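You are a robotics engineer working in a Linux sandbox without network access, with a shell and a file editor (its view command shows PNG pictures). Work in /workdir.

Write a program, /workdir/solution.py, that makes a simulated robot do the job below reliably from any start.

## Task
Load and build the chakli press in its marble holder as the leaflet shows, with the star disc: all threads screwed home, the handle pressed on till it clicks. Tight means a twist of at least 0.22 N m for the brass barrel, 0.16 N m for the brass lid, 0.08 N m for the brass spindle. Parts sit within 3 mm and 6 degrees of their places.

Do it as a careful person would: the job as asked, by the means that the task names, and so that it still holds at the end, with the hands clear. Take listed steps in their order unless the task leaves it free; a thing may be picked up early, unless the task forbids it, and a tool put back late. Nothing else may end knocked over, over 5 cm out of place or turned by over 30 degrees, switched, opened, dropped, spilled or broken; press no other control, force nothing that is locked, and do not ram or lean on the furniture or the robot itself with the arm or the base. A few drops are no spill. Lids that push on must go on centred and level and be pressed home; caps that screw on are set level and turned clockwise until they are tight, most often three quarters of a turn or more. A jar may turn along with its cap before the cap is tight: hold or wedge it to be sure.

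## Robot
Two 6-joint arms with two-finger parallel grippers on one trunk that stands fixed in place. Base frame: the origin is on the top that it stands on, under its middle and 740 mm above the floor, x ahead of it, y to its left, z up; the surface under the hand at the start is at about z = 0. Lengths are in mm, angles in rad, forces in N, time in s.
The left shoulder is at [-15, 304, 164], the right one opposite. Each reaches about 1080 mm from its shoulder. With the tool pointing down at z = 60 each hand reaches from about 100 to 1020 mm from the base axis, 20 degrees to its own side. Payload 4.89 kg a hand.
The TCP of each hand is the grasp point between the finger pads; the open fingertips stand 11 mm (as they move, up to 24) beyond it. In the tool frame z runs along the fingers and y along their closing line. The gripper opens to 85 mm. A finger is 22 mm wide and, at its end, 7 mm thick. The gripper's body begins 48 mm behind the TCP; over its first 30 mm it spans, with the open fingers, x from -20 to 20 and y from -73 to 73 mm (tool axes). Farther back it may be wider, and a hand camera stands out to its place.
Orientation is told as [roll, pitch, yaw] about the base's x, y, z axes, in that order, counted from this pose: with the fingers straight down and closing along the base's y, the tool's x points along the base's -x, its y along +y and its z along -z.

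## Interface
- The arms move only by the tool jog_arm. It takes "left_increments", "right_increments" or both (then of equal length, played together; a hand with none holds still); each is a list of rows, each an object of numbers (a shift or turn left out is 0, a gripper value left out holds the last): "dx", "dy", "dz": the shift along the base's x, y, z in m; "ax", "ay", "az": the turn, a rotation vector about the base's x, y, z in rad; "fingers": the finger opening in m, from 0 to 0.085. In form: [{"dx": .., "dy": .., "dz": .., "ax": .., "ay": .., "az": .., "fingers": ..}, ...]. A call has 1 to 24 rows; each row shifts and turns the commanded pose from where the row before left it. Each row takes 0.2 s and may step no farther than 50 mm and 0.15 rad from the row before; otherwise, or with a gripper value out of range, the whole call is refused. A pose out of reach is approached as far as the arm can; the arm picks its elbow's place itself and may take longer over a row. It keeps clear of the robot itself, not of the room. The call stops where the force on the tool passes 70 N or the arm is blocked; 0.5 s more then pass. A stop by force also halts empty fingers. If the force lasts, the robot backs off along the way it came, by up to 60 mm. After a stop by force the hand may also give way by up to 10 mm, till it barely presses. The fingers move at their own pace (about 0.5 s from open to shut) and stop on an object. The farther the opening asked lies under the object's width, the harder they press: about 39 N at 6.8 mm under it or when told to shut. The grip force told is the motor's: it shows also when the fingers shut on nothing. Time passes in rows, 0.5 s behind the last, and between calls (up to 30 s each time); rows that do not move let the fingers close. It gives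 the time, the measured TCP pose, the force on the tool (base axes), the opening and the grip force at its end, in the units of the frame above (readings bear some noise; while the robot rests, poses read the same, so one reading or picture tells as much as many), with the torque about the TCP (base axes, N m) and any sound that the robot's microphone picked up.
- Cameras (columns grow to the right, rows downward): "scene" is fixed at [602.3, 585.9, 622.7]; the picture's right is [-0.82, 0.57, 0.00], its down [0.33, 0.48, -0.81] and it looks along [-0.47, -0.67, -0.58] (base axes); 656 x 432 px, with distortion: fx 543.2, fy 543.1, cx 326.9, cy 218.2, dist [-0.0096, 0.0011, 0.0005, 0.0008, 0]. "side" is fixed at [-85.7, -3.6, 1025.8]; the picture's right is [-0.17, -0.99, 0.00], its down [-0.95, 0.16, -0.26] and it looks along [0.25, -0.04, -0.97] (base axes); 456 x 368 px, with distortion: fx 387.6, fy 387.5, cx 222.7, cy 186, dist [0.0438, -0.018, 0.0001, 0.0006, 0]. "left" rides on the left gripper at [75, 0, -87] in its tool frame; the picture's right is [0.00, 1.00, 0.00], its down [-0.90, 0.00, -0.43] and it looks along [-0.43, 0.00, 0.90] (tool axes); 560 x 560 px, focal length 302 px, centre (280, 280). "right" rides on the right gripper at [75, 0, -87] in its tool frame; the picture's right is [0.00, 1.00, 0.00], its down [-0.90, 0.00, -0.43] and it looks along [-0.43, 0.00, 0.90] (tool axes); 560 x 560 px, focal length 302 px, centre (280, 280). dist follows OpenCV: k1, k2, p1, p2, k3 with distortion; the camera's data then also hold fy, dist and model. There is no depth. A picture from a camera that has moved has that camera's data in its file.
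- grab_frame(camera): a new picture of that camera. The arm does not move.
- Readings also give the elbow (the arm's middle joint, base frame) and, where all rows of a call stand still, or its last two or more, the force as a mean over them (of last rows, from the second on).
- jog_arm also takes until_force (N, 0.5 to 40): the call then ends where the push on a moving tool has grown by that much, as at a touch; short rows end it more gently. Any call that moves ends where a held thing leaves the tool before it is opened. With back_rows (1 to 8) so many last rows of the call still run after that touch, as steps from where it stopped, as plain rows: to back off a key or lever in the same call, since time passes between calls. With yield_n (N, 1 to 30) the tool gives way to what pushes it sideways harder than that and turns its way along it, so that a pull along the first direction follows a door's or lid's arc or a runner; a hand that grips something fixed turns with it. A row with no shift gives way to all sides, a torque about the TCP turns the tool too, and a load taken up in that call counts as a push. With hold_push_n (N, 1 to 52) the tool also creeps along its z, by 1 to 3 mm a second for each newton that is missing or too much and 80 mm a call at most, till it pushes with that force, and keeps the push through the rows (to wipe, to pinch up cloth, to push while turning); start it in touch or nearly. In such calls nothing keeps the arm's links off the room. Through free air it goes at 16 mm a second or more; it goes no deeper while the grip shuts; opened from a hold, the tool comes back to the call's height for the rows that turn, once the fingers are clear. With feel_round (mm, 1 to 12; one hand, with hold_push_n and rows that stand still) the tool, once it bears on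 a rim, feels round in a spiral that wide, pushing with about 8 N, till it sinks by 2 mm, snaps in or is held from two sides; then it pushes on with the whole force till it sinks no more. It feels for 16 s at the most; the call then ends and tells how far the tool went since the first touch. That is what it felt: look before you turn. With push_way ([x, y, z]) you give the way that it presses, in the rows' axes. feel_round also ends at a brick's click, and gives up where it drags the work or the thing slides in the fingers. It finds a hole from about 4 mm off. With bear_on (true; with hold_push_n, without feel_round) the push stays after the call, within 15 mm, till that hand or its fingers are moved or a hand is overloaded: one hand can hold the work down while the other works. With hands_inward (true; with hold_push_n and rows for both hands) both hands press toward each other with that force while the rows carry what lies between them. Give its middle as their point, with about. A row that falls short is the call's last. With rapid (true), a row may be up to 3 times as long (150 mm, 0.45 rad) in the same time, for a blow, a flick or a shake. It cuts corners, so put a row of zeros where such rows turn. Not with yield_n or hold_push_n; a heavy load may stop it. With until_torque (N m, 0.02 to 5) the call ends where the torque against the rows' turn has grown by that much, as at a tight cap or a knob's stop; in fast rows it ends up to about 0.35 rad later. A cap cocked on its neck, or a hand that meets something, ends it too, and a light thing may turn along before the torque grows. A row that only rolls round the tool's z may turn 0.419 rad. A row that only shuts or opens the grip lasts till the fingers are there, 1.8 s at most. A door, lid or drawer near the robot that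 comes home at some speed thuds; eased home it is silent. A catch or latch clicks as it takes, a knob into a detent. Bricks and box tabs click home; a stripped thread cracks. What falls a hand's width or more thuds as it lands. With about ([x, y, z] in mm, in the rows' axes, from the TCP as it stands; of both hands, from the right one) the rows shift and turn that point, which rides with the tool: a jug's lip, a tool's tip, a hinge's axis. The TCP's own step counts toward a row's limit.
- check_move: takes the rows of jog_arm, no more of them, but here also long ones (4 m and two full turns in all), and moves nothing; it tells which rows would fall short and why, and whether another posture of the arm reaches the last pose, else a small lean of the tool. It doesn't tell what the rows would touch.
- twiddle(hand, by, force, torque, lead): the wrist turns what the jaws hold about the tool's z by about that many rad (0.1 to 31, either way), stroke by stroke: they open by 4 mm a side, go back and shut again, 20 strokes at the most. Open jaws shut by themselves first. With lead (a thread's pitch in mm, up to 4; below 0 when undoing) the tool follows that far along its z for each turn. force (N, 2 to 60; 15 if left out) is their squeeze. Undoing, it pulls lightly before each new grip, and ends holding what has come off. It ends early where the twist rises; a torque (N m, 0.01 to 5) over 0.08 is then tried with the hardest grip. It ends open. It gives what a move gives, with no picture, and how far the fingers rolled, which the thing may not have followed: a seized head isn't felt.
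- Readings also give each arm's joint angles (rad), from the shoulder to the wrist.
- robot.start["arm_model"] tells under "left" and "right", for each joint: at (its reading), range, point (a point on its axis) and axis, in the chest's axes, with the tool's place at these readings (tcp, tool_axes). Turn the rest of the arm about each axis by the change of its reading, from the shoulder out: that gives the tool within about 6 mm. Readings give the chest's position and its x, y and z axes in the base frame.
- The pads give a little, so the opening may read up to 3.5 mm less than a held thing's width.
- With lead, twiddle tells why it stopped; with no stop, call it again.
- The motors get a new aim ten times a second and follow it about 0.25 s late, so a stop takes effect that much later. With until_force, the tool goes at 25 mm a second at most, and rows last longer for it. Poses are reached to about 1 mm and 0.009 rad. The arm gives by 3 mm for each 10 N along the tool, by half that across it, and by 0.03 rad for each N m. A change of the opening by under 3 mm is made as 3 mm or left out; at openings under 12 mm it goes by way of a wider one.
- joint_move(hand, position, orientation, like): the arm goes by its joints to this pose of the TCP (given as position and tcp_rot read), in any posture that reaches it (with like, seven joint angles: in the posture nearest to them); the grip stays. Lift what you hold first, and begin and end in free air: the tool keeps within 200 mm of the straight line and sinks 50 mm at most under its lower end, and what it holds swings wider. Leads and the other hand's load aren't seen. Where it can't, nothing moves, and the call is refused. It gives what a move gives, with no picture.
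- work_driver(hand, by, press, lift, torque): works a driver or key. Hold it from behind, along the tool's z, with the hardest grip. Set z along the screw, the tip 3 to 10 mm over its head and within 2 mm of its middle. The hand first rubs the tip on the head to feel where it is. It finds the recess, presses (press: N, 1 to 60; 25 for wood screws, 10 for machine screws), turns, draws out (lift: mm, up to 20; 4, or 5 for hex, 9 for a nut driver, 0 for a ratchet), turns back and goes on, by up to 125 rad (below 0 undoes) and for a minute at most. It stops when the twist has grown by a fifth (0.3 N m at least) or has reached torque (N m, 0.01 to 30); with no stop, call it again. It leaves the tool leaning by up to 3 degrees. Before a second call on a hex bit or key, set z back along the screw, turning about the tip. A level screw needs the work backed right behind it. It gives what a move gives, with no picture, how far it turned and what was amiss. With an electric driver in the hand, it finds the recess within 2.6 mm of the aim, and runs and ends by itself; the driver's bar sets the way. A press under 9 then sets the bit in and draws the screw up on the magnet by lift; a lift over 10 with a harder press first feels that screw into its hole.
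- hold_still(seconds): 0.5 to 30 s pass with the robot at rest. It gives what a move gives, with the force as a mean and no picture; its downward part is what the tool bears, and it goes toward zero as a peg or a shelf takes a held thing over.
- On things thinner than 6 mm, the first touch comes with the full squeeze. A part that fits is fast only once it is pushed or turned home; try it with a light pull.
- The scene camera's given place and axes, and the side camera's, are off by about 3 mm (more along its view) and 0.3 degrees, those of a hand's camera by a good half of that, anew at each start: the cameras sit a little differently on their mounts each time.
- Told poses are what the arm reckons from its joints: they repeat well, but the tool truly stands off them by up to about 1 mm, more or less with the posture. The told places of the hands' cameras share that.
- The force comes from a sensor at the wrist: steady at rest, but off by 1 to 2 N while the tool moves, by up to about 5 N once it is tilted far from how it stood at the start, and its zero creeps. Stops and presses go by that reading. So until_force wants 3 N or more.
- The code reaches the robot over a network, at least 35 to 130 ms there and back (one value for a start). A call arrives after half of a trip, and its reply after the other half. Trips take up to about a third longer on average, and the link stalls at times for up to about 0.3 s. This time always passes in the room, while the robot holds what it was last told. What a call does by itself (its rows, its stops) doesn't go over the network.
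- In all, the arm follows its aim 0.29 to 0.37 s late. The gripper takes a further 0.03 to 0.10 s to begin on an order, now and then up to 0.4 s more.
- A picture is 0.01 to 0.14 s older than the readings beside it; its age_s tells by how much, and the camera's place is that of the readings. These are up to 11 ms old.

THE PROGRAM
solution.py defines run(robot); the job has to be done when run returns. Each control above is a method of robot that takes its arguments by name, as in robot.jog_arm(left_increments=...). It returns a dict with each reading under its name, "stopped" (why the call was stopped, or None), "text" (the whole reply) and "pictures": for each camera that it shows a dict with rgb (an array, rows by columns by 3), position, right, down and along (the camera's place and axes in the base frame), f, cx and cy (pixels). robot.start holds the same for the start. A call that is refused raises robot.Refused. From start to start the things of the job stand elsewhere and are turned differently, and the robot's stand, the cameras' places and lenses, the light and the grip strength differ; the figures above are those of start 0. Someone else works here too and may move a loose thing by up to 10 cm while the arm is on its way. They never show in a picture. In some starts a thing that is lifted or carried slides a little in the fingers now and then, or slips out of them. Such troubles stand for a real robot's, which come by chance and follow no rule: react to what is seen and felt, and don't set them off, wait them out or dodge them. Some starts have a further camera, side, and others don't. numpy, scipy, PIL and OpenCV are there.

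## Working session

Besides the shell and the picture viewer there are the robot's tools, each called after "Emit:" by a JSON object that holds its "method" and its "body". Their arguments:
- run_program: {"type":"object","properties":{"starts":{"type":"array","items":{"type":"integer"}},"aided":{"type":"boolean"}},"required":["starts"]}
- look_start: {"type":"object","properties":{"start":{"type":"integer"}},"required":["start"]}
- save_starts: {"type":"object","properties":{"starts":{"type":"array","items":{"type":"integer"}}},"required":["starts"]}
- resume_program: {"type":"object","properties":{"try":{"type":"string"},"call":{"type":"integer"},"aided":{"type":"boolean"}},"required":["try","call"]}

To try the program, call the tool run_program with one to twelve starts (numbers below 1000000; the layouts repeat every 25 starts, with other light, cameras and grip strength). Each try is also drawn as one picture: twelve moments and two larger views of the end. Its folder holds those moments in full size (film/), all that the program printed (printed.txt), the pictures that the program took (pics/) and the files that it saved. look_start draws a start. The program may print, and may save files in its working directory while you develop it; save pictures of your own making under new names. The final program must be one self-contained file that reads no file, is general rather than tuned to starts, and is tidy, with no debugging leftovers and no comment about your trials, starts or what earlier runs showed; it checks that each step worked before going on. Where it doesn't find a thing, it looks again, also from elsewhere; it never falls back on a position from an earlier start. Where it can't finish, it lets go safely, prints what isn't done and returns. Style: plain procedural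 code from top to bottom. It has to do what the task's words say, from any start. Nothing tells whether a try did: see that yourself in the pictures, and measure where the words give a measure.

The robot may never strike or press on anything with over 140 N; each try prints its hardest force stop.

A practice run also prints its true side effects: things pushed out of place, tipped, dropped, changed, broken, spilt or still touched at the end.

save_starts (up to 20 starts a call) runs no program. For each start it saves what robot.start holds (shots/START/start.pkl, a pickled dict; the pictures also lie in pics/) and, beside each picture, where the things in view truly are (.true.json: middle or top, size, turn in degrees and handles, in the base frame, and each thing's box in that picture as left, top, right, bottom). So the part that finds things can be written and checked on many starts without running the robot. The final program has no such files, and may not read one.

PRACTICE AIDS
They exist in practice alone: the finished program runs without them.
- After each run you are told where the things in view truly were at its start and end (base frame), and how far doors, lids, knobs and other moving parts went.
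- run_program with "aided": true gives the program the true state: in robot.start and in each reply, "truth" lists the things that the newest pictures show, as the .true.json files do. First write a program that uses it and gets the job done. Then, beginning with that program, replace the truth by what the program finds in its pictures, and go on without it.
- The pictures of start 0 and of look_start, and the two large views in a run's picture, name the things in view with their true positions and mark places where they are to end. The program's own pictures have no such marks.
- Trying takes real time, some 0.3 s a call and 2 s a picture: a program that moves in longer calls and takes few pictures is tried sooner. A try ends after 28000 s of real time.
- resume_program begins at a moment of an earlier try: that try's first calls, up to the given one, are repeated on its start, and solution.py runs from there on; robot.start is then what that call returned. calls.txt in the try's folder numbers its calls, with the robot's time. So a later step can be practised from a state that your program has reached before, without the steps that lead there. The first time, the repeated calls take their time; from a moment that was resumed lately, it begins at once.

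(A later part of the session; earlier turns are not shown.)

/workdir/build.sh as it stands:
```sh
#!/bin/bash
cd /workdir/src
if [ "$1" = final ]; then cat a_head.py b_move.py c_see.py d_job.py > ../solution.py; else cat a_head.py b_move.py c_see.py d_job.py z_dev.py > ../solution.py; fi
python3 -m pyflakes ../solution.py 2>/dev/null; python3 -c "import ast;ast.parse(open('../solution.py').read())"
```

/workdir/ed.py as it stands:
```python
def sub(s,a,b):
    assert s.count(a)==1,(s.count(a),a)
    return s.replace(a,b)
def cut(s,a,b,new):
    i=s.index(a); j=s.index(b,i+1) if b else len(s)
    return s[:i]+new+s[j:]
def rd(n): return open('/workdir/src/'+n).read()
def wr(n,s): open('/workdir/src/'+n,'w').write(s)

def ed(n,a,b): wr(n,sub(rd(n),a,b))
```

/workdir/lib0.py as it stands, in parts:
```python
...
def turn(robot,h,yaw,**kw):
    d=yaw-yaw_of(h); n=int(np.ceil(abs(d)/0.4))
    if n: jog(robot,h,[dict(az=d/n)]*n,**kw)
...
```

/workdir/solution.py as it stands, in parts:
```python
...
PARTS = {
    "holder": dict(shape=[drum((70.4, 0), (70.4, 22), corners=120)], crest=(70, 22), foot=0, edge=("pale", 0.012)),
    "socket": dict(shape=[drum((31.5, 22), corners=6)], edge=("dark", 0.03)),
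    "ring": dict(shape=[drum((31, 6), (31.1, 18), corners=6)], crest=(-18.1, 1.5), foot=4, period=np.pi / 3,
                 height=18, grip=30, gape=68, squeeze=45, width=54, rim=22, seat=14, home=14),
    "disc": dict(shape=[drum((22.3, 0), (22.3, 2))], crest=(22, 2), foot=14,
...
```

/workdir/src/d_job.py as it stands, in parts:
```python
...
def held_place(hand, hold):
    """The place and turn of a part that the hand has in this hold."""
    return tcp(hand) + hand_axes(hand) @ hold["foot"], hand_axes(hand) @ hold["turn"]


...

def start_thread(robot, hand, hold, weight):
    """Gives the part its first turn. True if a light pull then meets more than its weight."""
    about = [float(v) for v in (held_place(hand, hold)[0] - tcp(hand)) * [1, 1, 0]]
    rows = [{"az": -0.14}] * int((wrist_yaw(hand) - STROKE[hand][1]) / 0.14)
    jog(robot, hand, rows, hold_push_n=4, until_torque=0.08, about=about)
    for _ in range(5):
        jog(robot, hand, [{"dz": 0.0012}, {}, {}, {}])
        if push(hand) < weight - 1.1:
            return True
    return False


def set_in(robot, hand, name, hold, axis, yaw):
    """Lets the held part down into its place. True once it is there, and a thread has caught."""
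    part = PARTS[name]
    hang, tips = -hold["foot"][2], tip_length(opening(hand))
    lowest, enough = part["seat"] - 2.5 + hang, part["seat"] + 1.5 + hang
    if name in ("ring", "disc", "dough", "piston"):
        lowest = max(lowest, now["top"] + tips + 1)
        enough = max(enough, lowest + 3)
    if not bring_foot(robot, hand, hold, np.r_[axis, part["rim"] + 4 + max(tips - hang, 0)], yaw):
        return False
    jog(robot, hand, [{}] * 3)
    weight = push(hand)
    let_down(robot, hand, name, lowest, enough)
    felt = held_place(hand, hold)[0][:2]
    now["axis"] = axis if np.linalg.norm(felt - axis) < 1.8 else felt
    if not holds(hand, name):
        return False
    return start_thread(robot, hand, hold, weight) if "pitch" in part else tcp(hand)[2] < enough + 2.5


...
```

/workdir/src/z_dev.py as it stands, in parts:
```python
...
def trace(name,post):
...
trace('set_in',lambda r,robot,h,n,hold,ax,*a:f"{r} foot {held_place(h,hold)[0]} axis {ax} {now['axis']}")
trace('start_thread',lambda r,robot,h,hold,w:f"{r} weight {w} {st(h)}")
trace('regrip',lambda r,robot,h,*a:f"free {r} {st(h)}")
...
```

```bash
cd /workdir && python3 - <<'EOF'
from ed import *
ed('d_job.py','''def start_thread(robot, hand, hold, weight):
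    """Gives the part its first turn. True if a light pull then meets more than its weight."""
''','''def start_thread(robot, hand, name, hold, weight):
    """Gives the part its first turn. True if it then rides on its thread: it is at the height for that,
    or else a light pull meets more than its weight."""
''')
ed('d_job.py','''until_torque=0.08, about=about)
''','''until_torque=0.08, about=about)
    if -2.2 < held_place(hand, hold)[0][2] - PARTS[name]["seat"] < 0.8:
        return True
''')
ed('d_job.py','return start_thread(robot, hand, hold, weight) if','return start_thread(robot, hand, name, hold, weight) if')
ed('z_dev.py',"trace('start_thread',lambda r,robot,h,hold,w:","trace('start_thread',lambda r,robot,h,n,hold,w:")
EOF
./build.sh final && awk 'length>120' solution.py; diff final_v3.py solution.py; cp solution.py final_v4.py
```

```text
892,893c892,894
< def start_thread(robot, hand, hold, weight):
<     """Gives the part its first turn. True if a light pull then meets more than its weight."""
---
> def start_thread(robot, hand, name, hold, weight):
>     """Gives the part its first turn. True if it then rides on its thread: it is at the height for that,
>     or else a light pull meets more than its weight."""
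896a898,899
>     if -2.2 < held_place(hand, hold)[0][2] - PARTS[name]["seat"] < 0.8:
>         return True
921c924
<     return start_thread(robot, hand, hold, weight) if "pitch" in part else tcp(hand)[2] < enough + 2.5
---
>     return start_thread(robot, hand, name, hold, weight) if "pitch" in part else tcp(hand)[2] < enough + 2.5
```

Emit:
{"method": "run_program", "body": {"starts": [157,158,159,160,161,162,163,164,165,166,167,168], "aided": false}}

```text
start 157: the program ran to its end; ended at 866 s after 616 calls; force stops 0; side effects: none; picture: runs/074_start157/film.png
truly, at the start (base frame, mm): marble holder middle [146.0, 2.0, 11.0], turned -89.0 degrees; brass ring middle [172.0, 279.0, 13.0], turned -94.0 degrees; star disc middle [61.0, 244.0, 15.0], turned -94.0 degrees; chilled dough log middle [202.0, -170.0, 32.0], turned -78.0 degrees; brass piston middle [127.0, -186.0, 16.0], turned -78.0 degrees; brass barrel middle [167.0, 193.0, 47.0], turned -94.0 degrees; brass lid middle [143.0, -275.0, 16.0], turned -78.0 degrees; brass spindle middle [222.0, -261.0, 45.0], turned -78.0 degrees; wooden handle middle [61.0, -249.0, 13.0], turned -78.0 degrees; press leaflet middle [406.0, 23.0, 133.0], turned -93.0 degrees; spindle tray middle [139.0, -232.0, 13.0], turned -78.0 degrees
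truly, at the end (base frame, mm): marble holder middle [146.0, 2.0, 11.0], turned -90.0 degrees; brass ring middle [146.0, 2.0, 23.0], turned -92.0 degrees; star disc middle [146.0, 2.0, 18.0], turned -105.0 degrees; chilled dough log middle [148.0, 1.0, 47.0], turned -81.0 degrees; brass piston middle [147.0, 2.0, 87.0], turned -82.0 degrees; brass barrel middle [146.0, 2.0, 61.0], turned -106.0 degrees; brass lid middle [146.0, 2.0, 106.0], turned -39.0 degrees; brass spindle middle [146.0, 2.0, 145.0], turned -77.0 degrees; wooden handle middle [146.0, 2.0, 183.0], turned -85.0 degrees; press leaflet middle [406.0, 23.0, 133.0], turned -93.0 degrees; ribbon disc middle [33.0, 191.0, 15.0], turned -94.0 degrees; spindle tray middle [139.0, -233.0, 13.0], turned -78.0 degrees; disc tray middle [108.0, 241.0, 7.0], turned -94.0 degrees; sev disc middle [39.0, 301.0, 15.0], turned -94.0 degrees
ring: it has left the fingers, looking for it
ring: fingertips came down to 31.7 mm, its top belongs at 32 mm
disc: fingertips came down to 18.8 mm, its top belongs at 19 mm
barrel: tightened with 0.43 N m
barrel: fingertips came down to 103.9 mm, its top belongs at 104 mm
piston: it has left the fingers, looking for it
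piston: fingertips came down to 99.4 mm, its top belongs at 99 mm
lid: tightened with 0.29 N m
lid: fingertips came down to 117.9 mm, its top belongs at 118 mm
spindle: tightened with 0.24 N m
spindle: fingertips came down to 185.7 mm, its top belongs at 186 mm
handle: it has left the fingers, looking for it
handle: it is not upright, putting it down again
handle: it is not upright, putting it down again
handle: fingertips came down to 191.9 mm, its top belongs at 192 mm
The press is loaded and built.

start 158: the program ran to its end; ended at 671 s after 443 calls; force stops 0; side effects: none; picture: runs/074_start158/film.png
truly, at the start (base frame, mm): marble holder middle [152.0, -25.0, 11.0], turned -94.0 degrees; brass ring middle [180.0, 269.0, 13.0], turned -90.0 degrees; star disc middle [71.0, 227.0, 15.0], turned -90.0 degrees; chilled dough log middle [188.0, -169.0, 32.0], turned -84.0 degrees; brass piston middle [111.0, -177.0, 16.0], turned -84.0 degrees; brass barrel middle [180.0, 182.0, 47.0], turned -90.0 degrees; brass lid middle [117.0, -267.0, 16.0], turned -84.0 degrees; brass spindle middle [197.0, -262.0, 45.0], turned -84.0 degrees; wooden handle middle [38.0, -232.0, 13.0], turned -84.0 degrees; press leaflet middle [402.0, 3.0, 133.0], turned -96.0 degrees
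truly, at the end (base frame, mm): marble holder middle [151.0, -26.0, 11.0], turned -94.0 degrees; brass ring middle [151.0, -26.0, 23.0], turned -96.0 degrees; star disc middle [152.0, -25.0, 18.0], turned -92.0 degrees; chilled dough log middle [151.0, -27.0, 47.0], turned -81.0 degrees; brass piston middle [151.0, -26.0, 87.0], turned -81.0 degrees; brass barrel middle [151.0, -26.0, 61.0], turned -103.0 degrees; brass lid middle [151.0, -26.0, 106.0], turned -47.0 degrees; brass spindle middle [151.0, -26.0, 145.0], turned -84.0 degrees; wooden handle middle [151.0, -26.0, 183.0], turned -95.0 degrees; press leaflet middle [402.0, 3.0, 133.0], turned -96.0 degrees; spindle tray middle [118.0, -224.0, 13.0], turned -84.0 degrees; ribbon disc middle [46.0, 172.0, 15.0], turned -90.0 degrees; disc tray middle [118.0, 227.0, 7.0], turned -90.0 degrees; sev disc middle [46.0, 282.0, 15.0], turned -90.0 degrees
ring: fingertips came down to 32.0 mm, its top belongs at 32 mm
disc: fingertips came down to 18.9 mm, its top belongs at 19 mm
barrel: tightened with 0.38 N m
barrel: fingertips came down to 104.1 mm, its top belongs at 104 mm
piston: fingertips came down to 100.3 mm, its top belongs at 99 mm
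lid: tightened with 0.53 N m
lid: fingertips came down to 118.7 mm, its top belongs at 118 mm
spindle: tightened with 0.17 N m
spindle: fingertips came down to 186.7 mm, its top belongs at 186 mm
handle: fingertips came down to 192.7 mm, its top belongs at 192 mm
The press is loaded and built.

start 159: the program ran to its end; ended at 683 s after 440 calls; force stops 0; side effects: none; picture: runs/074_start159/film.png
truly, at the start (base frame, mm): marble holder middle [136.0, 11.0, 11.0], turned -92.0 degrees; brass ring middle [187.0, 266.0, 13.0], turned -89.0 degrees; star disc middle [78.0, 223.0, 15.0], turned -89.0 degrees; chilled dough log middle [197.0, -171.0, 32.0], turned -91.0 degrees; brass piston middle [120.0, -169.0, 16.0], turned -91.0 degrees; brass barrel middle [188.0, 179.0, 47.0], turned -89.0 degrees; brass lid middle [115.0, -259.0, 16.0], turned -91.0 degrees; brass spindle middle [195.0, -264.0, 45.0], turned -91.0 degrees; wooden handle middle [41.0, -215.0, 13.0], turned -91.0 degrees; press leaflet middle [400.0, 6.0, 133.0], turned -92.0 degrees; spindle tray middle [121.0, -217.0, 13.0], turned -91.0 degrees
truly, at the end (base frame, mm): marble holder middle [137.0, 11.0, 11.0], turned -93.0 degrees; brass ring middle [137.0, 11.0, 23.0], turned -94.0 degrees; star disc middle [138.0, 11.0, 18.0], turned -91.0 degrees; chilled dough log middle [137.0, 11.0, 47.0], turned -92.0 degrees; brass piston middle [138.0, 11.0, 87.0], turned -92.0 degrees; brass barrel middle [137.0, 11.0, 61.0], turned -101.0 degrees; brass lid middle [137.0, 11.0, 106.0], turned -105.0 degrees; brass spindle middle [137.0, 11.0, 145.0], turned -92.0 degrees; wooden handle middle [137.0, 11.0, 183.0], turned -92.0 degrees; press leaflet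 middle [400.0, 6.0, 133.0], turned -92.0 degrees; ribbon disc middle [54.0, 168.0, 15.0], turned -89.0 degrees; disc tray middle [125.0, 224.0, 7.0], turned -89.0 degrees; spindle tray middle [121.0, -217.0, 13.0], turned -91.0 degrees; sev disc middle [53.0, 278.0, 15.0], turned -89.0 degrees
ring: fingertips came down to 30.5 mm, its top belongs at 32 mm
disc: fingertips came down to 17.5 mm, its top belongs at 19 mm
barrel: tightened with 0.40 N m
barrel: fingertips came down to 102.8 mm, its top belongs at 104 mm
piston: fingertips came down to 100.1 mm, its top belongs at 99 mm
lid: tightened with 0.29 N m
lid: fingertips came down to 117.7 mm, its top belongs at 118 mm
spindle: tightened with 0.19 N m
spindle: fingertips came down to 185.8 mm, its top belongs at 186 mm
handle: fingertips came down to 192.0 mm, its top belongs at 192 mm
The press is loaded and built.

start 160: the program ran to its end; ended at 636 s after 442 calls; force stops 0; side effects: none; picture: runs/074_start160/film.png
truly, at the start (base frame, mm): marble holder middle [182.0, 9.0, 11.0], turned -70.0 degrees; brass ring middle [229.0, 273.0, 13.0], turned -86.0 degrees; star disc middle [123.0, 224.0, 15.0], turned -86.0 degrees; chilled dough log middle [264.0, -173.0, 32.0], turned -90.0 degrees; brass piston middle [187.0, -173.0, 16.0], turned -90.0 degrees; brass barrel middle [235.0, 186.0, 47.0], turned -86.0 degrees; brass lid middle [184.0, -263.0, 16.0], turned -90.0 degrees; brass spindle middle [264.0, -266.0, 45.0], turned -90.0 degrees; wooden handle middle [109.0, -222.0, 13.0], turned -90.0 degrees; press leaflet middle [458.0, 7.0, 133.0], turned -87.0 degrees; spindle tray middle [189.0, -221.0, 13.0], turned -90.0 degrees
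truly, at the end (base frame, mm): marble holder middle [182.0, 8.0, 11.0], turned -71.0 degrees; brass ring middle [183.0, 8.0, 23.0], turned -73.0 degrees; star disc middle [182.0, 8.0, 18.0], turned -89.0 degrees; chilled dough log middle [183.0, 9.0, 47.0], turned -89.0 degrees; brass piston middle [183.0, 8.0, 87.0], turned -89.0 degrees; brass barrel middle [183.0, 8.0, 61.0], turned -98.0 degrees; brass lid middle [183.0, 8.0, 106.0], turned -91.0 degrees; brass spindle middle [183.0, 8.0, 145.0], turned -89.0 degrees; wooden handle middle [182.0, 8.0, 183.0], turned -70.0 degrees; ribbon disc middle [102.0, 168.0, 15.0], turned -86.0 degrees; press leaflet middle [458.0, 7.0, 133.0], turned -87.0 degrees; disc tray middle [170.0, 227.0, 7.0], turned -86.0 degrees; spindle tray middle [189.0, -221.0, 13.0], turned -90.0 degrees; sev disc middle [95.0, 278.0, 15.0], turned -86.0 degrees
ring: fingertips came down to 32.0 mm, its top belongs at 32 mm
disc: fingertips came down to 18.7 mm, its top belongs at 19 mm
barrel: tightened with 0.39 N m
barrel: fingertips came down to 104.0 mm, its top belongs at 104 mm
piston: fingertips came down to 100.4 mm, its top belongs at 99 mm
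lid: tightened with 0.36 N m
lid: fingertips came down to 118.1 mm, its top belongs at 118 mm
spindle: tightened with 0.23 N m
spindle: fingertips came down to 185.9 mm, its top belongs at 186 mm
handle: fingertips came down to 192.1 mm, its top belongs at 192 mm
The press is loaded and built.

start 161: the program ran to its end; ended at 679 s after 436 calls; force stops 0; side effects: none; picture: runs/074_start161/film.png
truly, at the start (base frame, mm): marble holder middle [179.0, 2.0, 11.0], turned -109.0 degrees; brass ring middle [220.0, 281.0, 13.0], turned -89.0 degrees; star disc middle [112.0, 237.0, 15.0], turned -89.0 degrees; chilled dough log middle [263.0, -174.0, 32.0], turned -94.0 degrees; brass piston middle [186.0, -169.0, 16.0], turned -94.0 degrees; brass barrel middle [222.0, 194.0, 47.0], turned -89.0 degrees; brass lid middle [176.0, -258.0, 16.0], turned -94.0 degrees; brass spindle middle [256.0, -267.0, 45.0], turned -94.0 degrees; wooden handle middle [105.0, -211.0, 13.0], turned -94.0 degrees; press leaflet middle [481.0, -17.0, 133.0], turned -94.0 degrees; spindle tray middle [184.0, -217.0, 13.0], turned -94.0 degrees
truly, at the end (base frame, mm): marble holder middle [180.0, 1.0, 11.0], turned -110.0 degrees; brass ring middle [180.0, 1.0, 23.0], turned -112.0 degrees; star disc middle [180.0, 1.0, 18.0], turned -91.0 degrees; chilled dough log middle [181.0, 2.0, 47.0], turned -95.0 degrees; brass piston middle [181.0, 1.0, 87.0], turned -97.0 degrees; brass barrel middle [180.0, 1.0, 61.0], turned -101.0 degrees; brass lid middle [180.0, 1.0, 106.0], turned -97.0 degrees; brass spindle middle [180.0, 1.0, 145.0], turned -95.0 degrees; wooden handle middle [180.0, 1.0, 183.0], turned -109.0 degrees; ribbon disc middle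 [88.0, 181.0, 15.0], turned -89.0 degrees; press leaflet middle [481.0, -17.0, 133.0], turned -94.0 degrees; spindle tray middle [184.0, -217.0, 13.0], turned -94.0 degrees; disc tray middle [159.0, 238.0, 7.0], turned -89.0 degrees; sev disc middle [86.0, 291.0, 15.0], turned -89.0 degrees
ring: fingertips came down to 31.8 mm, its top belongs at 32 mm
disc: fingertips came down to 18.7 mm, its top belongs at 19 mm
barrel: tightened with 0.38 N m
barrel: fingertips came down to 103.8 mm, its top belongs at 104 mm
piston: fingertips came down to 100.0 mm, its top belongs at 99 mm
lid: tightened with 0.46 N m
lid: fingertips came down to 118.0 mm, its top belongs at 118 mm
spindle: tightened with 0.20 N m
spindle: fingertips came down to 185.8 mm, its top belongs at 186 mm
handle: fingertips came down to 192.0 mm, its top belongs at 192 mm
The press is loaded and built.

start 162: the program ran to its end; ended at 714 s after 455 calls; force stops 0; side effects: none; picture: runs/074_start162/film.png
truly, at the start (base frame, mm): marble holder middle [151.0, -10.0, 11.0], turned -100.0 degrees; brass ring middle [166.0, 287.0, 13.0], turned -84.0 degrees; star disc middle [62.0, 234.0, 15.0], turned -84.0 degrees; chilled dough log middle [196.0, -185.0, 32.0], turned -87.0 degrees; brass piston middle [120.0, -190.0, 16.0], turned -87.0 degrees; brass barrel middle [175.0, 200.0, 47.0], turned -84.0 degrees; brass lid middle [122.0, -280.0, 16.0], turned -87.0 degrees; brass spindle middle [202.0, -278.0, 45.0], turned -87.0 degrees; wooden handle middle [45.0, -242.0, 13.0], turned -87.0 degrees; press leaflet middle [421.0, -19.0, 133.0], turned -85.0 degrees; spindle tray middle [124.0, -237.0, 13.0], turned -87.0 degrees
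truly, at the end (base frame, mm): marble holder middle [151.0, -10.0, 11.0], turned -101.0 degrees; brass ring middle [151.0, -10.0, 23.0], turned -103.0 degrees; star disc middle [151.0, -10.0, 18.0], turned -87.0 degrees; chilled dough log middle [152.0, -10.0, 47.0], turned -84.0 degrees; brass piston middle [151.0, -10.0, 87.0], turned -85.0 degrees; brass barrel middle [151.0, -10.0, 61.0], turned -97.0 degrees; brass lid middle [151.0, -10.0, 106.0], turned -89.0 degrees; brass spindle middle [151.0, -10.0, 145.0], turned -86.0 degrees; wooden handle middle [151.0, -10.0, 183.0], turned -100.0 degrees; press leaflet middle [421.0, -19.0, 133.0], turned -85.0 degrees; ribbon disc middle [42.0, 177.0, 15.0], turned -84.0 degrees; spindle tray middle [124.0, -237.0, 13.0], turned -87.0 degrees; disc tray middle [109.0, 239.0, 7.0], turned -84.0 degrees; sev disc middle [31.0, 286.0, 15.0], turned -84.0 degrees
ring: fingertips came down to 32.1 mm, its top belongs at 32 mm
disc: fingertips came down to 19.0 mm, its top belongs at 19 mm
barrel: tightened with 0.39 N m
barrel: fingertips came down to 104.2 mm, its top belongs at 104 mm
piston: fingertips came down to 100.4 mm, its top belongs at 99 mm
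lid: tightened with 0.49 N m
lid: fingertips came down to 118.4 mm, its top belongs at 118 mm
spindle: tightened with 0.24 N m
spindle: fingertips came down to 186.4 mm, its top belongs at 186 mm
handle: fingertips came down to 192.7 mm, its top belongs at 192 mm
The press is loaded and built.

start 163: the program ran to its end; ended at 189 s after 170 calls; force stops 0; side effects: none; picture: runs/074_start163/film.png
truly, at the start (base frame, mm): marble holder middle [143.0, 15.0, 11.0], turned -103.0 degrees; brass ring middle [183.0, 269.0, 13.0], turned -92.0 degrees; star disc middle [72.0, 231.0, 15.0], turned -92.0 degrees; chilled dough log middle [197.0, -171.0, 32.0], turned -84.0 degrees; brass piston middle [120.0, -178.0, 16.0], turned -84.0 degrees; brass barrel middle [180.0, 182.0, 47.0], turned -92.0 degrees; brass lid middle [126.0, -268.0, 16.0], turned -84.0 degrees; brass spindle middle [206.0, -263.0, 45.0], turned -84.0 degrees; wooden handle middle [47.0, -233.0, 13.0], turned -84.0 degrees; press leaflet middle [430.0, -25.0, 133.0], turned -91.0 degrees; spindle tray middle [127.0, -226.0, 13.0], turned -84.0 degrees; disc tray middle [119.0, 229.0, 7.0], turned -92.0 degrees
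truly, at the end (base frame, mm): marble holder middle [143.0, 15.0, 11.0], turned -103.0 degrees; brass ring middle [143.0, 15.0, 23.0], turned -103.0 degrees; star disc middle [143.0, 15.0, 18.0], turned -92.0 degrees; chilled dough log middle [197.0, -171.0, 32.0], turned -84.0 degrees; brass piston middle [120.0, -178.0, 16.0], turned -84.0 degrees; brass barrel middle [313.0, 98.0, 22.0], turned -171.0 degrees; brass lid middle [126.0, -268.0, 16.0], turned -84.0 degrees; brass spindle middle [206.0, -263.0, 45.0], turned -84.0 degrees; wooden handle middle [47.0, -233.0, 13.0], turned -84.0 degrees; press leaflet middle [430.0, -25.0, 133.0], turned -91.0 degrees; disc tray middle [119.0, 229.0, 7.0], turned -92.0 degrees; ribbon disc middle [45.0, 177.0, 15.0], turned -92.0 degrees; sev disc middle [49.0, 287.0, 15.0], turned -92.0 degrees; spindle tray middle [127.0, -226.0, 13.0], turned -84.0 degrees; napkin middle [265.0, 493.0, 20.0], its own corners [[274.0, 507.0, 1.0], [168.0, 437.0, 3.0], [165.0, 533.0, 8.0], [269.0, 468.0, 54.0]], 19% lying open
ring: fingertips came down to 31.7 mm, its top belongs at 32 mm
disc: fingertips came down to 18.6 mm, its top belongs at 19 mm
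barrel: it has left the fingers, looking for it
Stopped at the barrel: it could not be found or gripped. Not done: barrel, dough, piston, lid, spindle, handle.

start 164: the program ran to its end; ended at 702 s after 443 calls; force stops 0; side effects: none; picture: runs/074_start164/film.png
truly, at the start (base frame, mm): marble holder middle [178.0, 9.0, 11.0], turned -89.0 degrees; brass ring middle [219.0, 265.0, 13.0], turned -86.0 degrees; star disc middle [113.0, 216.0, 15.0], turned -86.0 degrees; chilled dough log middle [236.0, -179.0, 32.0], turned -87.0 degrees; brass piston middle [159.0, -183.0, 16.0], turned -87.0 degrees; brass barrel middle [224.0, 178.0, 47.0], turned -86.0 degrees; brass lid middle [161.0, -273.0, 16.0], turned -87.0 degrees; brass spindle middle [241.0, -272.0, 45.0], turned -87.0 degrees; wooden handle middle [83.0, -235.0, 13.0], turned -87.0 degrees; press leaflet middle [462.0, 1.0, 133.0], turned -88.0 degrees; spindle tray middle [163.0, -231.0, 13.0], turned -87.0 degrees
truly, at the end (base frame, mm): marble holder middle [179.0, 8.0, 11.0], turned -89.0 degrees; brass ring middle [179.0, 8.0, 23.0], turned -91.0 degrees; star disc middle [179.0, 7.0, 18.0], turned -90.0 degrees; chilled dough log middle [180.0, 8.0, 47.0], turned -84.0 degrees; brass piston middle [180.0, 9.0, 87.0], turned -83.0 degrees; brass barrel middle [179.0, 8.0, 61.0], turned -98.0 degrees; brass lid middle [179.0, 8.0, 106.0], turned -89.0 degrees; brass spindle middle [179.0, 8.0, 145.0], turned -87.0 degrees; wooden handle middle [179.0, 8.0, 183.0], turned -89.0 degrees; ribbon disc middle [91.0, 159.0, 15.0], turned -86.0 degrees; press leaflet middle [462.0, 1.0, 133.0], turned -88.0 degrees; disc tray middle [159.0, 219.0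, 7.0], turned -86.0 degrees; spindle tray middle [163.0, -231.0, 13.0], turned -87.0 degrees; sev disc middle [84.0, 269.0, 15.0], turned -86.0 degrees
ring: fingertips came down to 32.0 mm, its top belongs at 32 mm
disc: fingertips came down to 18.8 mm, its top belongs at 19 mm
barrel: tightened with 0.36 N m
barrel: fingertips came down to 104.3 mm, its top belongs at 104 mm
piston: fingertips came down to 100.0 mm, its top belongs at 99 mm
lid: tightened with 0.39 N m
lid: fingertips came down to 118.2 mm, its top belongs at 118 mm
spindle: tightened with 0.35 N m
spindle: fingertips came down to 186.1 mm, its top belongs at 186 mm
handle: fingertips came down to 192.2 mm, its top belongs at 192 mm
The press is loaded and built.

start 165: the program ran to its end; ended at 670 s after 455 calls; force stops 0; side effects: none; picture: runs/074_start165/film.png
truly, at the start (base frame, mm): marble holder middle [183.0, 6.0, 11.0], turned -96.0 degrees; brass ring middle [245.0, 268.0, 13.0], turned -89.0 degrees; star disc middle [137.0, 224.0, 15.0], turned -89.0 degrees; chilled dough log middle [256.0, -171.0, 32.0], turned -91.0 degrees; brass piston middle [179.0, -170.0, 16.0], turned -91.0 degrees; brass barrel middle [246.0, 181.0, 47.0], turned -89.0 degrees; brass lid middle [175.0, -260.0, 16.0], turned -91.0 degrees; brass spindle middle [255.0, -264.0, 45.0], turned -91.0 degrees; wooden handle middle [100.0, -217.0, 13.0], turned -91.0 degrees; press leaflet middle [482.0, 23.0, 133.0], turned -92.0 degrees; spindle tray middle [180.0, -218.0, 13.0], turned -91.0 degrees
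truly, at the end (base frame, mm): marble holder middle [183.0, 6.0, 11.0], turned -96.0 degrees; brass ring middle [183.0, 6.0, 23.0], turned -98.0 degrees; star disc middle [182.0, 6.0, 18.0], turned -93.0 degrees; chilled dough log middle [184.0, 6.0, 47.0], turned -91.0 degrees; brass piston middle [183.0, 7.0, 87.0], turned -92.0 degrees; brass barrel middle [183.0, 6.0, 61.0], turned -102.0 degrees; brass lid middle [183.0, 6.0, 106.0], turned -92.0 degrees; brass spindle middle [183.0, 6.0, 145.0], turned -91.0 degrees; wooden handle middle [183.0, 6.0, 183.0], turned -95.0 degrees; ribbon disc middle [113.0, 169.0, 15.0], turned -89.0 degrees; press leaflet middle [482.0, 23.0, 133.0], turned -92.0 degrees; disc tray middle [184.0, 225.0, 7.0], turned -89.0 degrees; spindle tray middle [180.0, -218.0, 13.0], turned -91.0 degrees; sev disc middle [111.0, 279.0, 15.0], turned -89.0 degrees
ring: fingertips came down to 32.4 mm, its top belongs at 32 mm
disc: fingertips came down to 19.0 mm, its top belongs at 19 mm
barrel: tightened with 0.41 N m
barrel: fingertips came down to 104.1 mm, its top belongs at 104 mm
piston: fingertips came down to 100.3 mm, its top belongs at 99 mm
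lid: tightened with 0.38 N m
lid: fingertips came down to 118.1 mm, its top belongs at 118 mm
spindle: tightened with 0.40 N m
spindle: fingertips came down to 186.0 mm, its top belongs at 186 mm
handle: it has moved or was not gripped, looking again
handle: fingertips came down to 192.2 mm, its top belongs at 192 mm
The press is loaded and built.

start 166: the program ran to its end; ended at 665 s after 438 calls; force stops 0; side effects: none; picture: runs/074_start166/film.png
truly, at the start (base frame, mm): marble holder middle [151.0, -13.0, 11.0], turned -72.0 degrees; brass ring middle [181.0, 266.0, 13.0], turned -88.0 degrees; star disc middle [74.0, 221.0, 15.0], turned -88.0 degrees; chilled dough log middle [209.0, -179.0, 32.0], turned -95.0 degrees; brass piston middle [133.0, -172.0, 16.0], turned -95.0 degrees; brass barrel middle [184.0, 179.0, 47.0], turned -88.0 degrees; brass lid middle [122.0, -262.0, 16.0], turned -95.0 degrees; brass spindle middle [202.0, -271.0, 45.0], turned -95.0 degrees; wooden handle middle [51.0, -214.0, 13.0], turned -95.0 degrees; press leaflet middle [433.0, 8.0, 133.0], turned -90.0 degrees; spindle tray middle [131.0, -220.0, 13.0], turned -95.0 degrees
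truly, at the end (base frame, mm): marble holder middle [151.0, -13.0, 11.0], turned -72.0 degrees; brass ring middle [151.0, -13.0, 23.0], turned -74.0 degrees; star disc middle [152.0, -13.0, 18.0], turned -94.0 degrees; chilled dough log middle [153.0, -13.0, 47.0], turned -95.0 degrees; brass piston middle [152.0, -13.0, 87.0], turned -96.0 degrees; brass barrel middle [151.0, -13.0, 61.0], turned -100.0 degrees; brass lid middle [151.0, -13.0, 106.0], turned -135.0 degrees; brass spindle middle [151.0, -13.0, 145.0], turned -94.0 degrees; wooden handle middle [151.0, -13.0, 183.0], turned -71.0 degrees; ribbon disc middle [51.0, 165.0, 15.0], turned -88.0 degrees; press leaflet middle [433.0, 8.0, 133.0], turned -90.0 degrees; spindle tray middle [131.0, -220.0, 13.0], turned -95.0 degrees; disc tray middle [121.0, 222.0, 7.0], turned -88.0 degrees; sev disc middle [47.0, 275.0, 15.0], turned -88.0 degrees
ring: fingertips came down to 31.4 mm, its top belongs at 32 mm
disc: fingertips came down to 18.2 mm, its top belongs at 19 mm
barrel: tightened with 0.42 N m
barrel: fingertips came down to 103.5 mm, its top belongs at 104 mm
piston: fingertips came down to 100.3 mm, its top belongs at 99 mm
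lid: tightened with 0.34 N m
lid: fingertips came down to 118.2 mm, its top belongs at 118 mm
spindle: tightened with 0.18 N m
spindle: fingertips came down to 185.9 mm, its top belongs at 186 mm
handle: fingertips came down to 192.3 mm, its top belongs at 192 mm
The press is loaded and built.

start 167: the program ran to its end; ended at 693 s after 475 calls; force stops 0; side effects: none; picture: runs/074_start167/film.png
truly, at the start (base frame, mm): marble holder middle [169.0, 6.0, 11.0], turned -84.0 degrees; brass ring middle [237.0, 263.0, 13.0], turned -95.0 degrees; star disc middle [124.0, 231.0, 15.0], turned -95.0 degrees; chilled dough log middle [261.0, -200.0, 32.0], turned -96.0 degrees; brass piston middle [184.0, -192.0, 16.0], turned -96.0 degrees; brass barrel middle [229.0, 177.0, 47.0], turned -95.0 degrees; brass lid middle [171.0, -281.0, 16.0], turned -96.0 degrees; brass spindle middle [250.0, -293.0, 45.0], turned -96.0 degrees; wooden handle middle [101.0, -231.0, 13.0], turned -96.0 degrees; press leaflet middle [484.0, 4.0, 133.0], turned -87.0 degrees; spindle tray middle [181.0, -240.0, 13.0], turned -96.0 degrees
truly, at the end (base frame, mm): marble holder middle [168.0, 6.0, 11.0], turned -85.0 degrees; brass ring middle [168.0, 6.0, 23.0], turned -86.0 degrees; star disc middle [169.0, 6.0, 18.0], turned -99.0 degrees; chilled dough log middle [167.0, 6.0, 47.0], turned -98.0 degrees; brass piston middle [168.0, 6.0, 87.0], turned -100.0 degrees; brass barrel middle [168.0, 6.0, 61.0], turned -107.0 degrees; brass lid middle [168.0, 6.0, 106.0], turned -140.0 degrees; brass spindle middle [168.0, 6.0, 145.0], turned -96.0 degrees; wooden handle middle [168.0, 6.0, 183.0], turned -83.0 degrees; ribbon disc middle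 [95.0, 178.0, 15.0], turned -95.0 degrees; disc tray middle [171.0, 227.0, 7.0], turned -95.0 degrees; press leaflet middle [484.0, 4.0, 133.0], turned -87.0 degrees; spindle tray middle [181.0, -240.0, 13.0], turned -96.0 degrees; sev disc middle [104.0, 288.0, 15.0], turned -95.0 degrees
ring: it has left the fingers, looking for it
ring: fingertips came down to 32.5 mm, its top belongs at 32 mm
disc: fingertips came down to 19.4 mm, its top belongs at 19 mm
barrel: tightened with 0.44 N m
barrel: fingertips came down to 104.9 mm, its top belongs at 104 mm
piston: fingertips came down to 100.3 mm, its top belongs at 99 mm
lid: tightened with 0.42 N m
lid: fingertips came down to 118.4 mm, its top belongs at 118 mm
spindle: tightened with 0.19 N m
spindle: fingertips came down to 186.5 mm, its top belongs at 186 mm
handle: fingertips came down to 192.6 mm, its top belongs at 192 mm
The press is loaded and built.

start 168: the program ran to its end; ended at 659 s after 435 calls; force stops 0; side effects: none; picture: runs/074_start168/film.png
truly, at the start (base frame, mm): marble holder middle [182.0, -21.0, 11.0], turned -72.0 degrees; brass ring middle [244.0, 263.0, 13.0], turned -96.0 degrees; star disc middle [132.0, 232.0, 15.0], turned -96.0 degrees; chilled dough log middle [260.0, -189.0, 32.0], turned -88.0 degrees; brass piston middle [183.0, -192.0, 16.0], turned -88.0 degrees; brass barrel middle [236.0, 177.0, 47.0], turned -96.0 degrees; brass lid middle [183.0, -282.0, 16.0], turned -88.0 degrees; brass spindle middle [263.0, -282.0, 45.0], turned -88.0 degrees; wooden handle middle [107.0, -242.0, 13.0], turned -88.0 degrees; press leaflet middle [480.0, 0.0, 133.0], turned -86.0 degrees; spindle tray middle [187.0, -240.0, 13.0], turned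 -88.0 degrees
truly, at the end (base frame, mm): marble holder middle [181.0, -22.0, 11.0], turned -72.0 degrees; brass ring middle [181.0, -22.0, 23.0], turned -74.0 degrees; star disc middle [182.0, -23.0, 18.0], turned -98.0 degrees; chilled dough log middle [180.0, -22.0, 47.0], turned -88.0 degrees; brass piston middle [181.0, -22.0, 87.0], turned -88.0 degrees; brass barrel middle [181.0, -22.0, 61.0], turned -108.0 degrees; brass lid middle [181.0, -22.0, 106.0], turned -90.0 degrees; brass spindle middle [181.0, -22.0, 145.0], turned -89.0 degrees; wooden handle middle [181.0, -22.0, 183.0], turned -72.0 degrees; ribbon disc middle [101.0, 180.0, 15.0], turned -96.0 degrees; press leaflet middle [480.0, 0.0, 133.0], turned -86.0 degrees; spindle tray middle [187.0, -240.0, 13.0], turned -88.0 degrees; disc tray middle [178.0, 228.0, 7.0], turned -96.0 degrees; sev disc middle [112.0, 289.0, 15.0], turned -96.0 degrees
ring: fingertips came down to 31.9 mm, its top belongs at 32 mm
disc: fingertips came down to 18.7 mm, its top belongs at 19 mm
barrel: tightened with 0.39 N m
barrel: fingertips came down to 104.0 mm, its top belongs at 104 mm
piston: fingertips came down to 100.2 mm, its top belongs at 99 mm
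lid: tightened with 0.34 N m
lid: fingertips came down to 117.9 mm, its top belongs at 118 mm
spindle: tightened with 0.40 N m
spindle: fingertips came down to 185.8 mm, its top belongs at 186 mm
handle: fingertips came down to 192.0 mm, its top belongs at 192 mm
The press is loaded and built.
```

View /workdir/runs/074_start163/film.png

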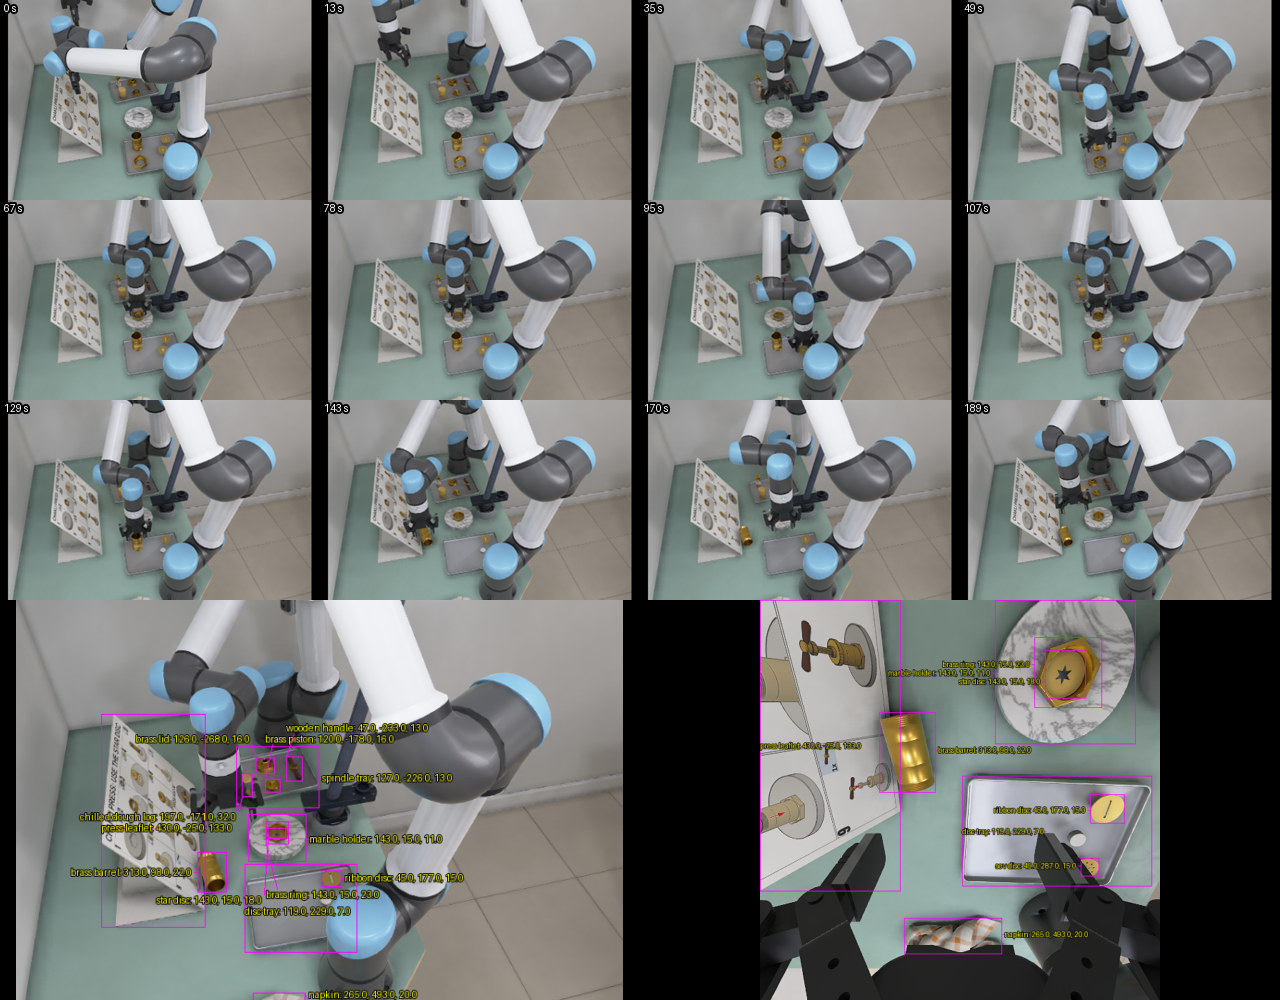

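```bash
cd /workdir && sed -n 100,170p runs/074_start163/calls.txt | awk '{printf $1":"substr($4,1,1)" "}'; echo; ls runs/074_start163/pics | grep png | tail -14 | tr '\n' ' '
```

```text
100:j 101:j 102:g 103:j 104:j 105:j 106:g 107:j 108:c 109:j 110:g 111:j 112:j 113:j 114:j 115:c 116:j 117:g 118:c 119:j 120:g 121:j 122:g 123:j 124:g 125:j 126:c 127:j 128:g 129:c 130:j 131:g 132:j 133:g 134:j 135:g 136:j 137:c 138:j 139:g 140:c 141:j 142:g 143:j 144:g 145:j 146:g 147:j 148:c 149:j 150:g 151:c 152:j 153:g 154:j 155:g 156:j 157:g 158:j 159:c 160:j 161:g 162:c 163:j 164:g 165:j 166:g 167:j 168:g 169:j 170:j 
156_right.png 158_right.png 163_right.png 166_right.png 168_right.png 170_right.png 175_right.png 178_right.png 180_right.png 182_right.png 187_right.png 190_right.png 192_right.png 194_right.png 
```

```bash
cd /workdir && cmp solution.py final_v4.py && echo same && wc -l solution.py && python3 -m py_compile solution.py && echo compiles && grep -nE "open\(|pickle|imwrite|np\.load|np\.save|truth|start ?[0-9]{2,}" solution.py; ls -d */ | head -50; ls tries 2>/dev/null | tail -30
```

```text
same
1123 solution.py
compiles
__pycache__/
pics/
runs/
shots/
src/
src_bak1/
src_bak2/
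src_bak3/
src_bak4/
src_bak5/
src_bak6/
src_bak7/
start0/
v/
```

```bash
cd /workdir && cat lg.sh && ./lg.sh 074 2>/dev/null | head -220
```

```text
#!/bin/bash
# brief of a run's logs
for d in /workdir/runs/$1_start*; do echo "--- $(basename $d): $(grep -E 'tightened' $d/log.txt | awk '{printf $6" "}') $(tail -1 $d/printed.txt | cut -c1-70) $(tail -1 $d/log.txt) feel:$(grep -c 'jog 8 {}' $d/log.txt)"; grep -E "MOVED|FAILED|thud|crack|left the tool|follow_slide False|set_in False|start_thread False|take \w+ None|aim None|calibrate False|Traceback|Error|PRESS|NOTE" $d/log.txt | sed -E 's/ r\[[^]]*\] F\[[^]]*\] T\[[^]]*\]//; s/the commanded.*//; s/array//g; s/ +/ /g' | cut -c1-170 | head -${2:-8}; done
--- 074_start157:  The press is loaded and built.  feel:
--- 074_start158:  The press is loaded and built.  feel:
--- 074_start159:  The press is loaded and built.  feel:
--- 074_start160:  The press is loaded and built.  feel:
--- 074_start161:  The press is loaded and built.  feel:
--- 074_start162:  The press is loaded and built.  feel:
--- 074_start163:  Stopped at the barrel: it could not be found or gripped. Not done: bar  feel:
--- 074_start164:  The press is loaded and built.  feel:
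--- 074_start165:  The press is loaded and built.  feel:
--- 074_start166:  The press is loaded and built.  feel:
--- 074_start167:  The press is loaded and built.  feel:
--- 074_start168:  The press is loaded and built.  feel:
```

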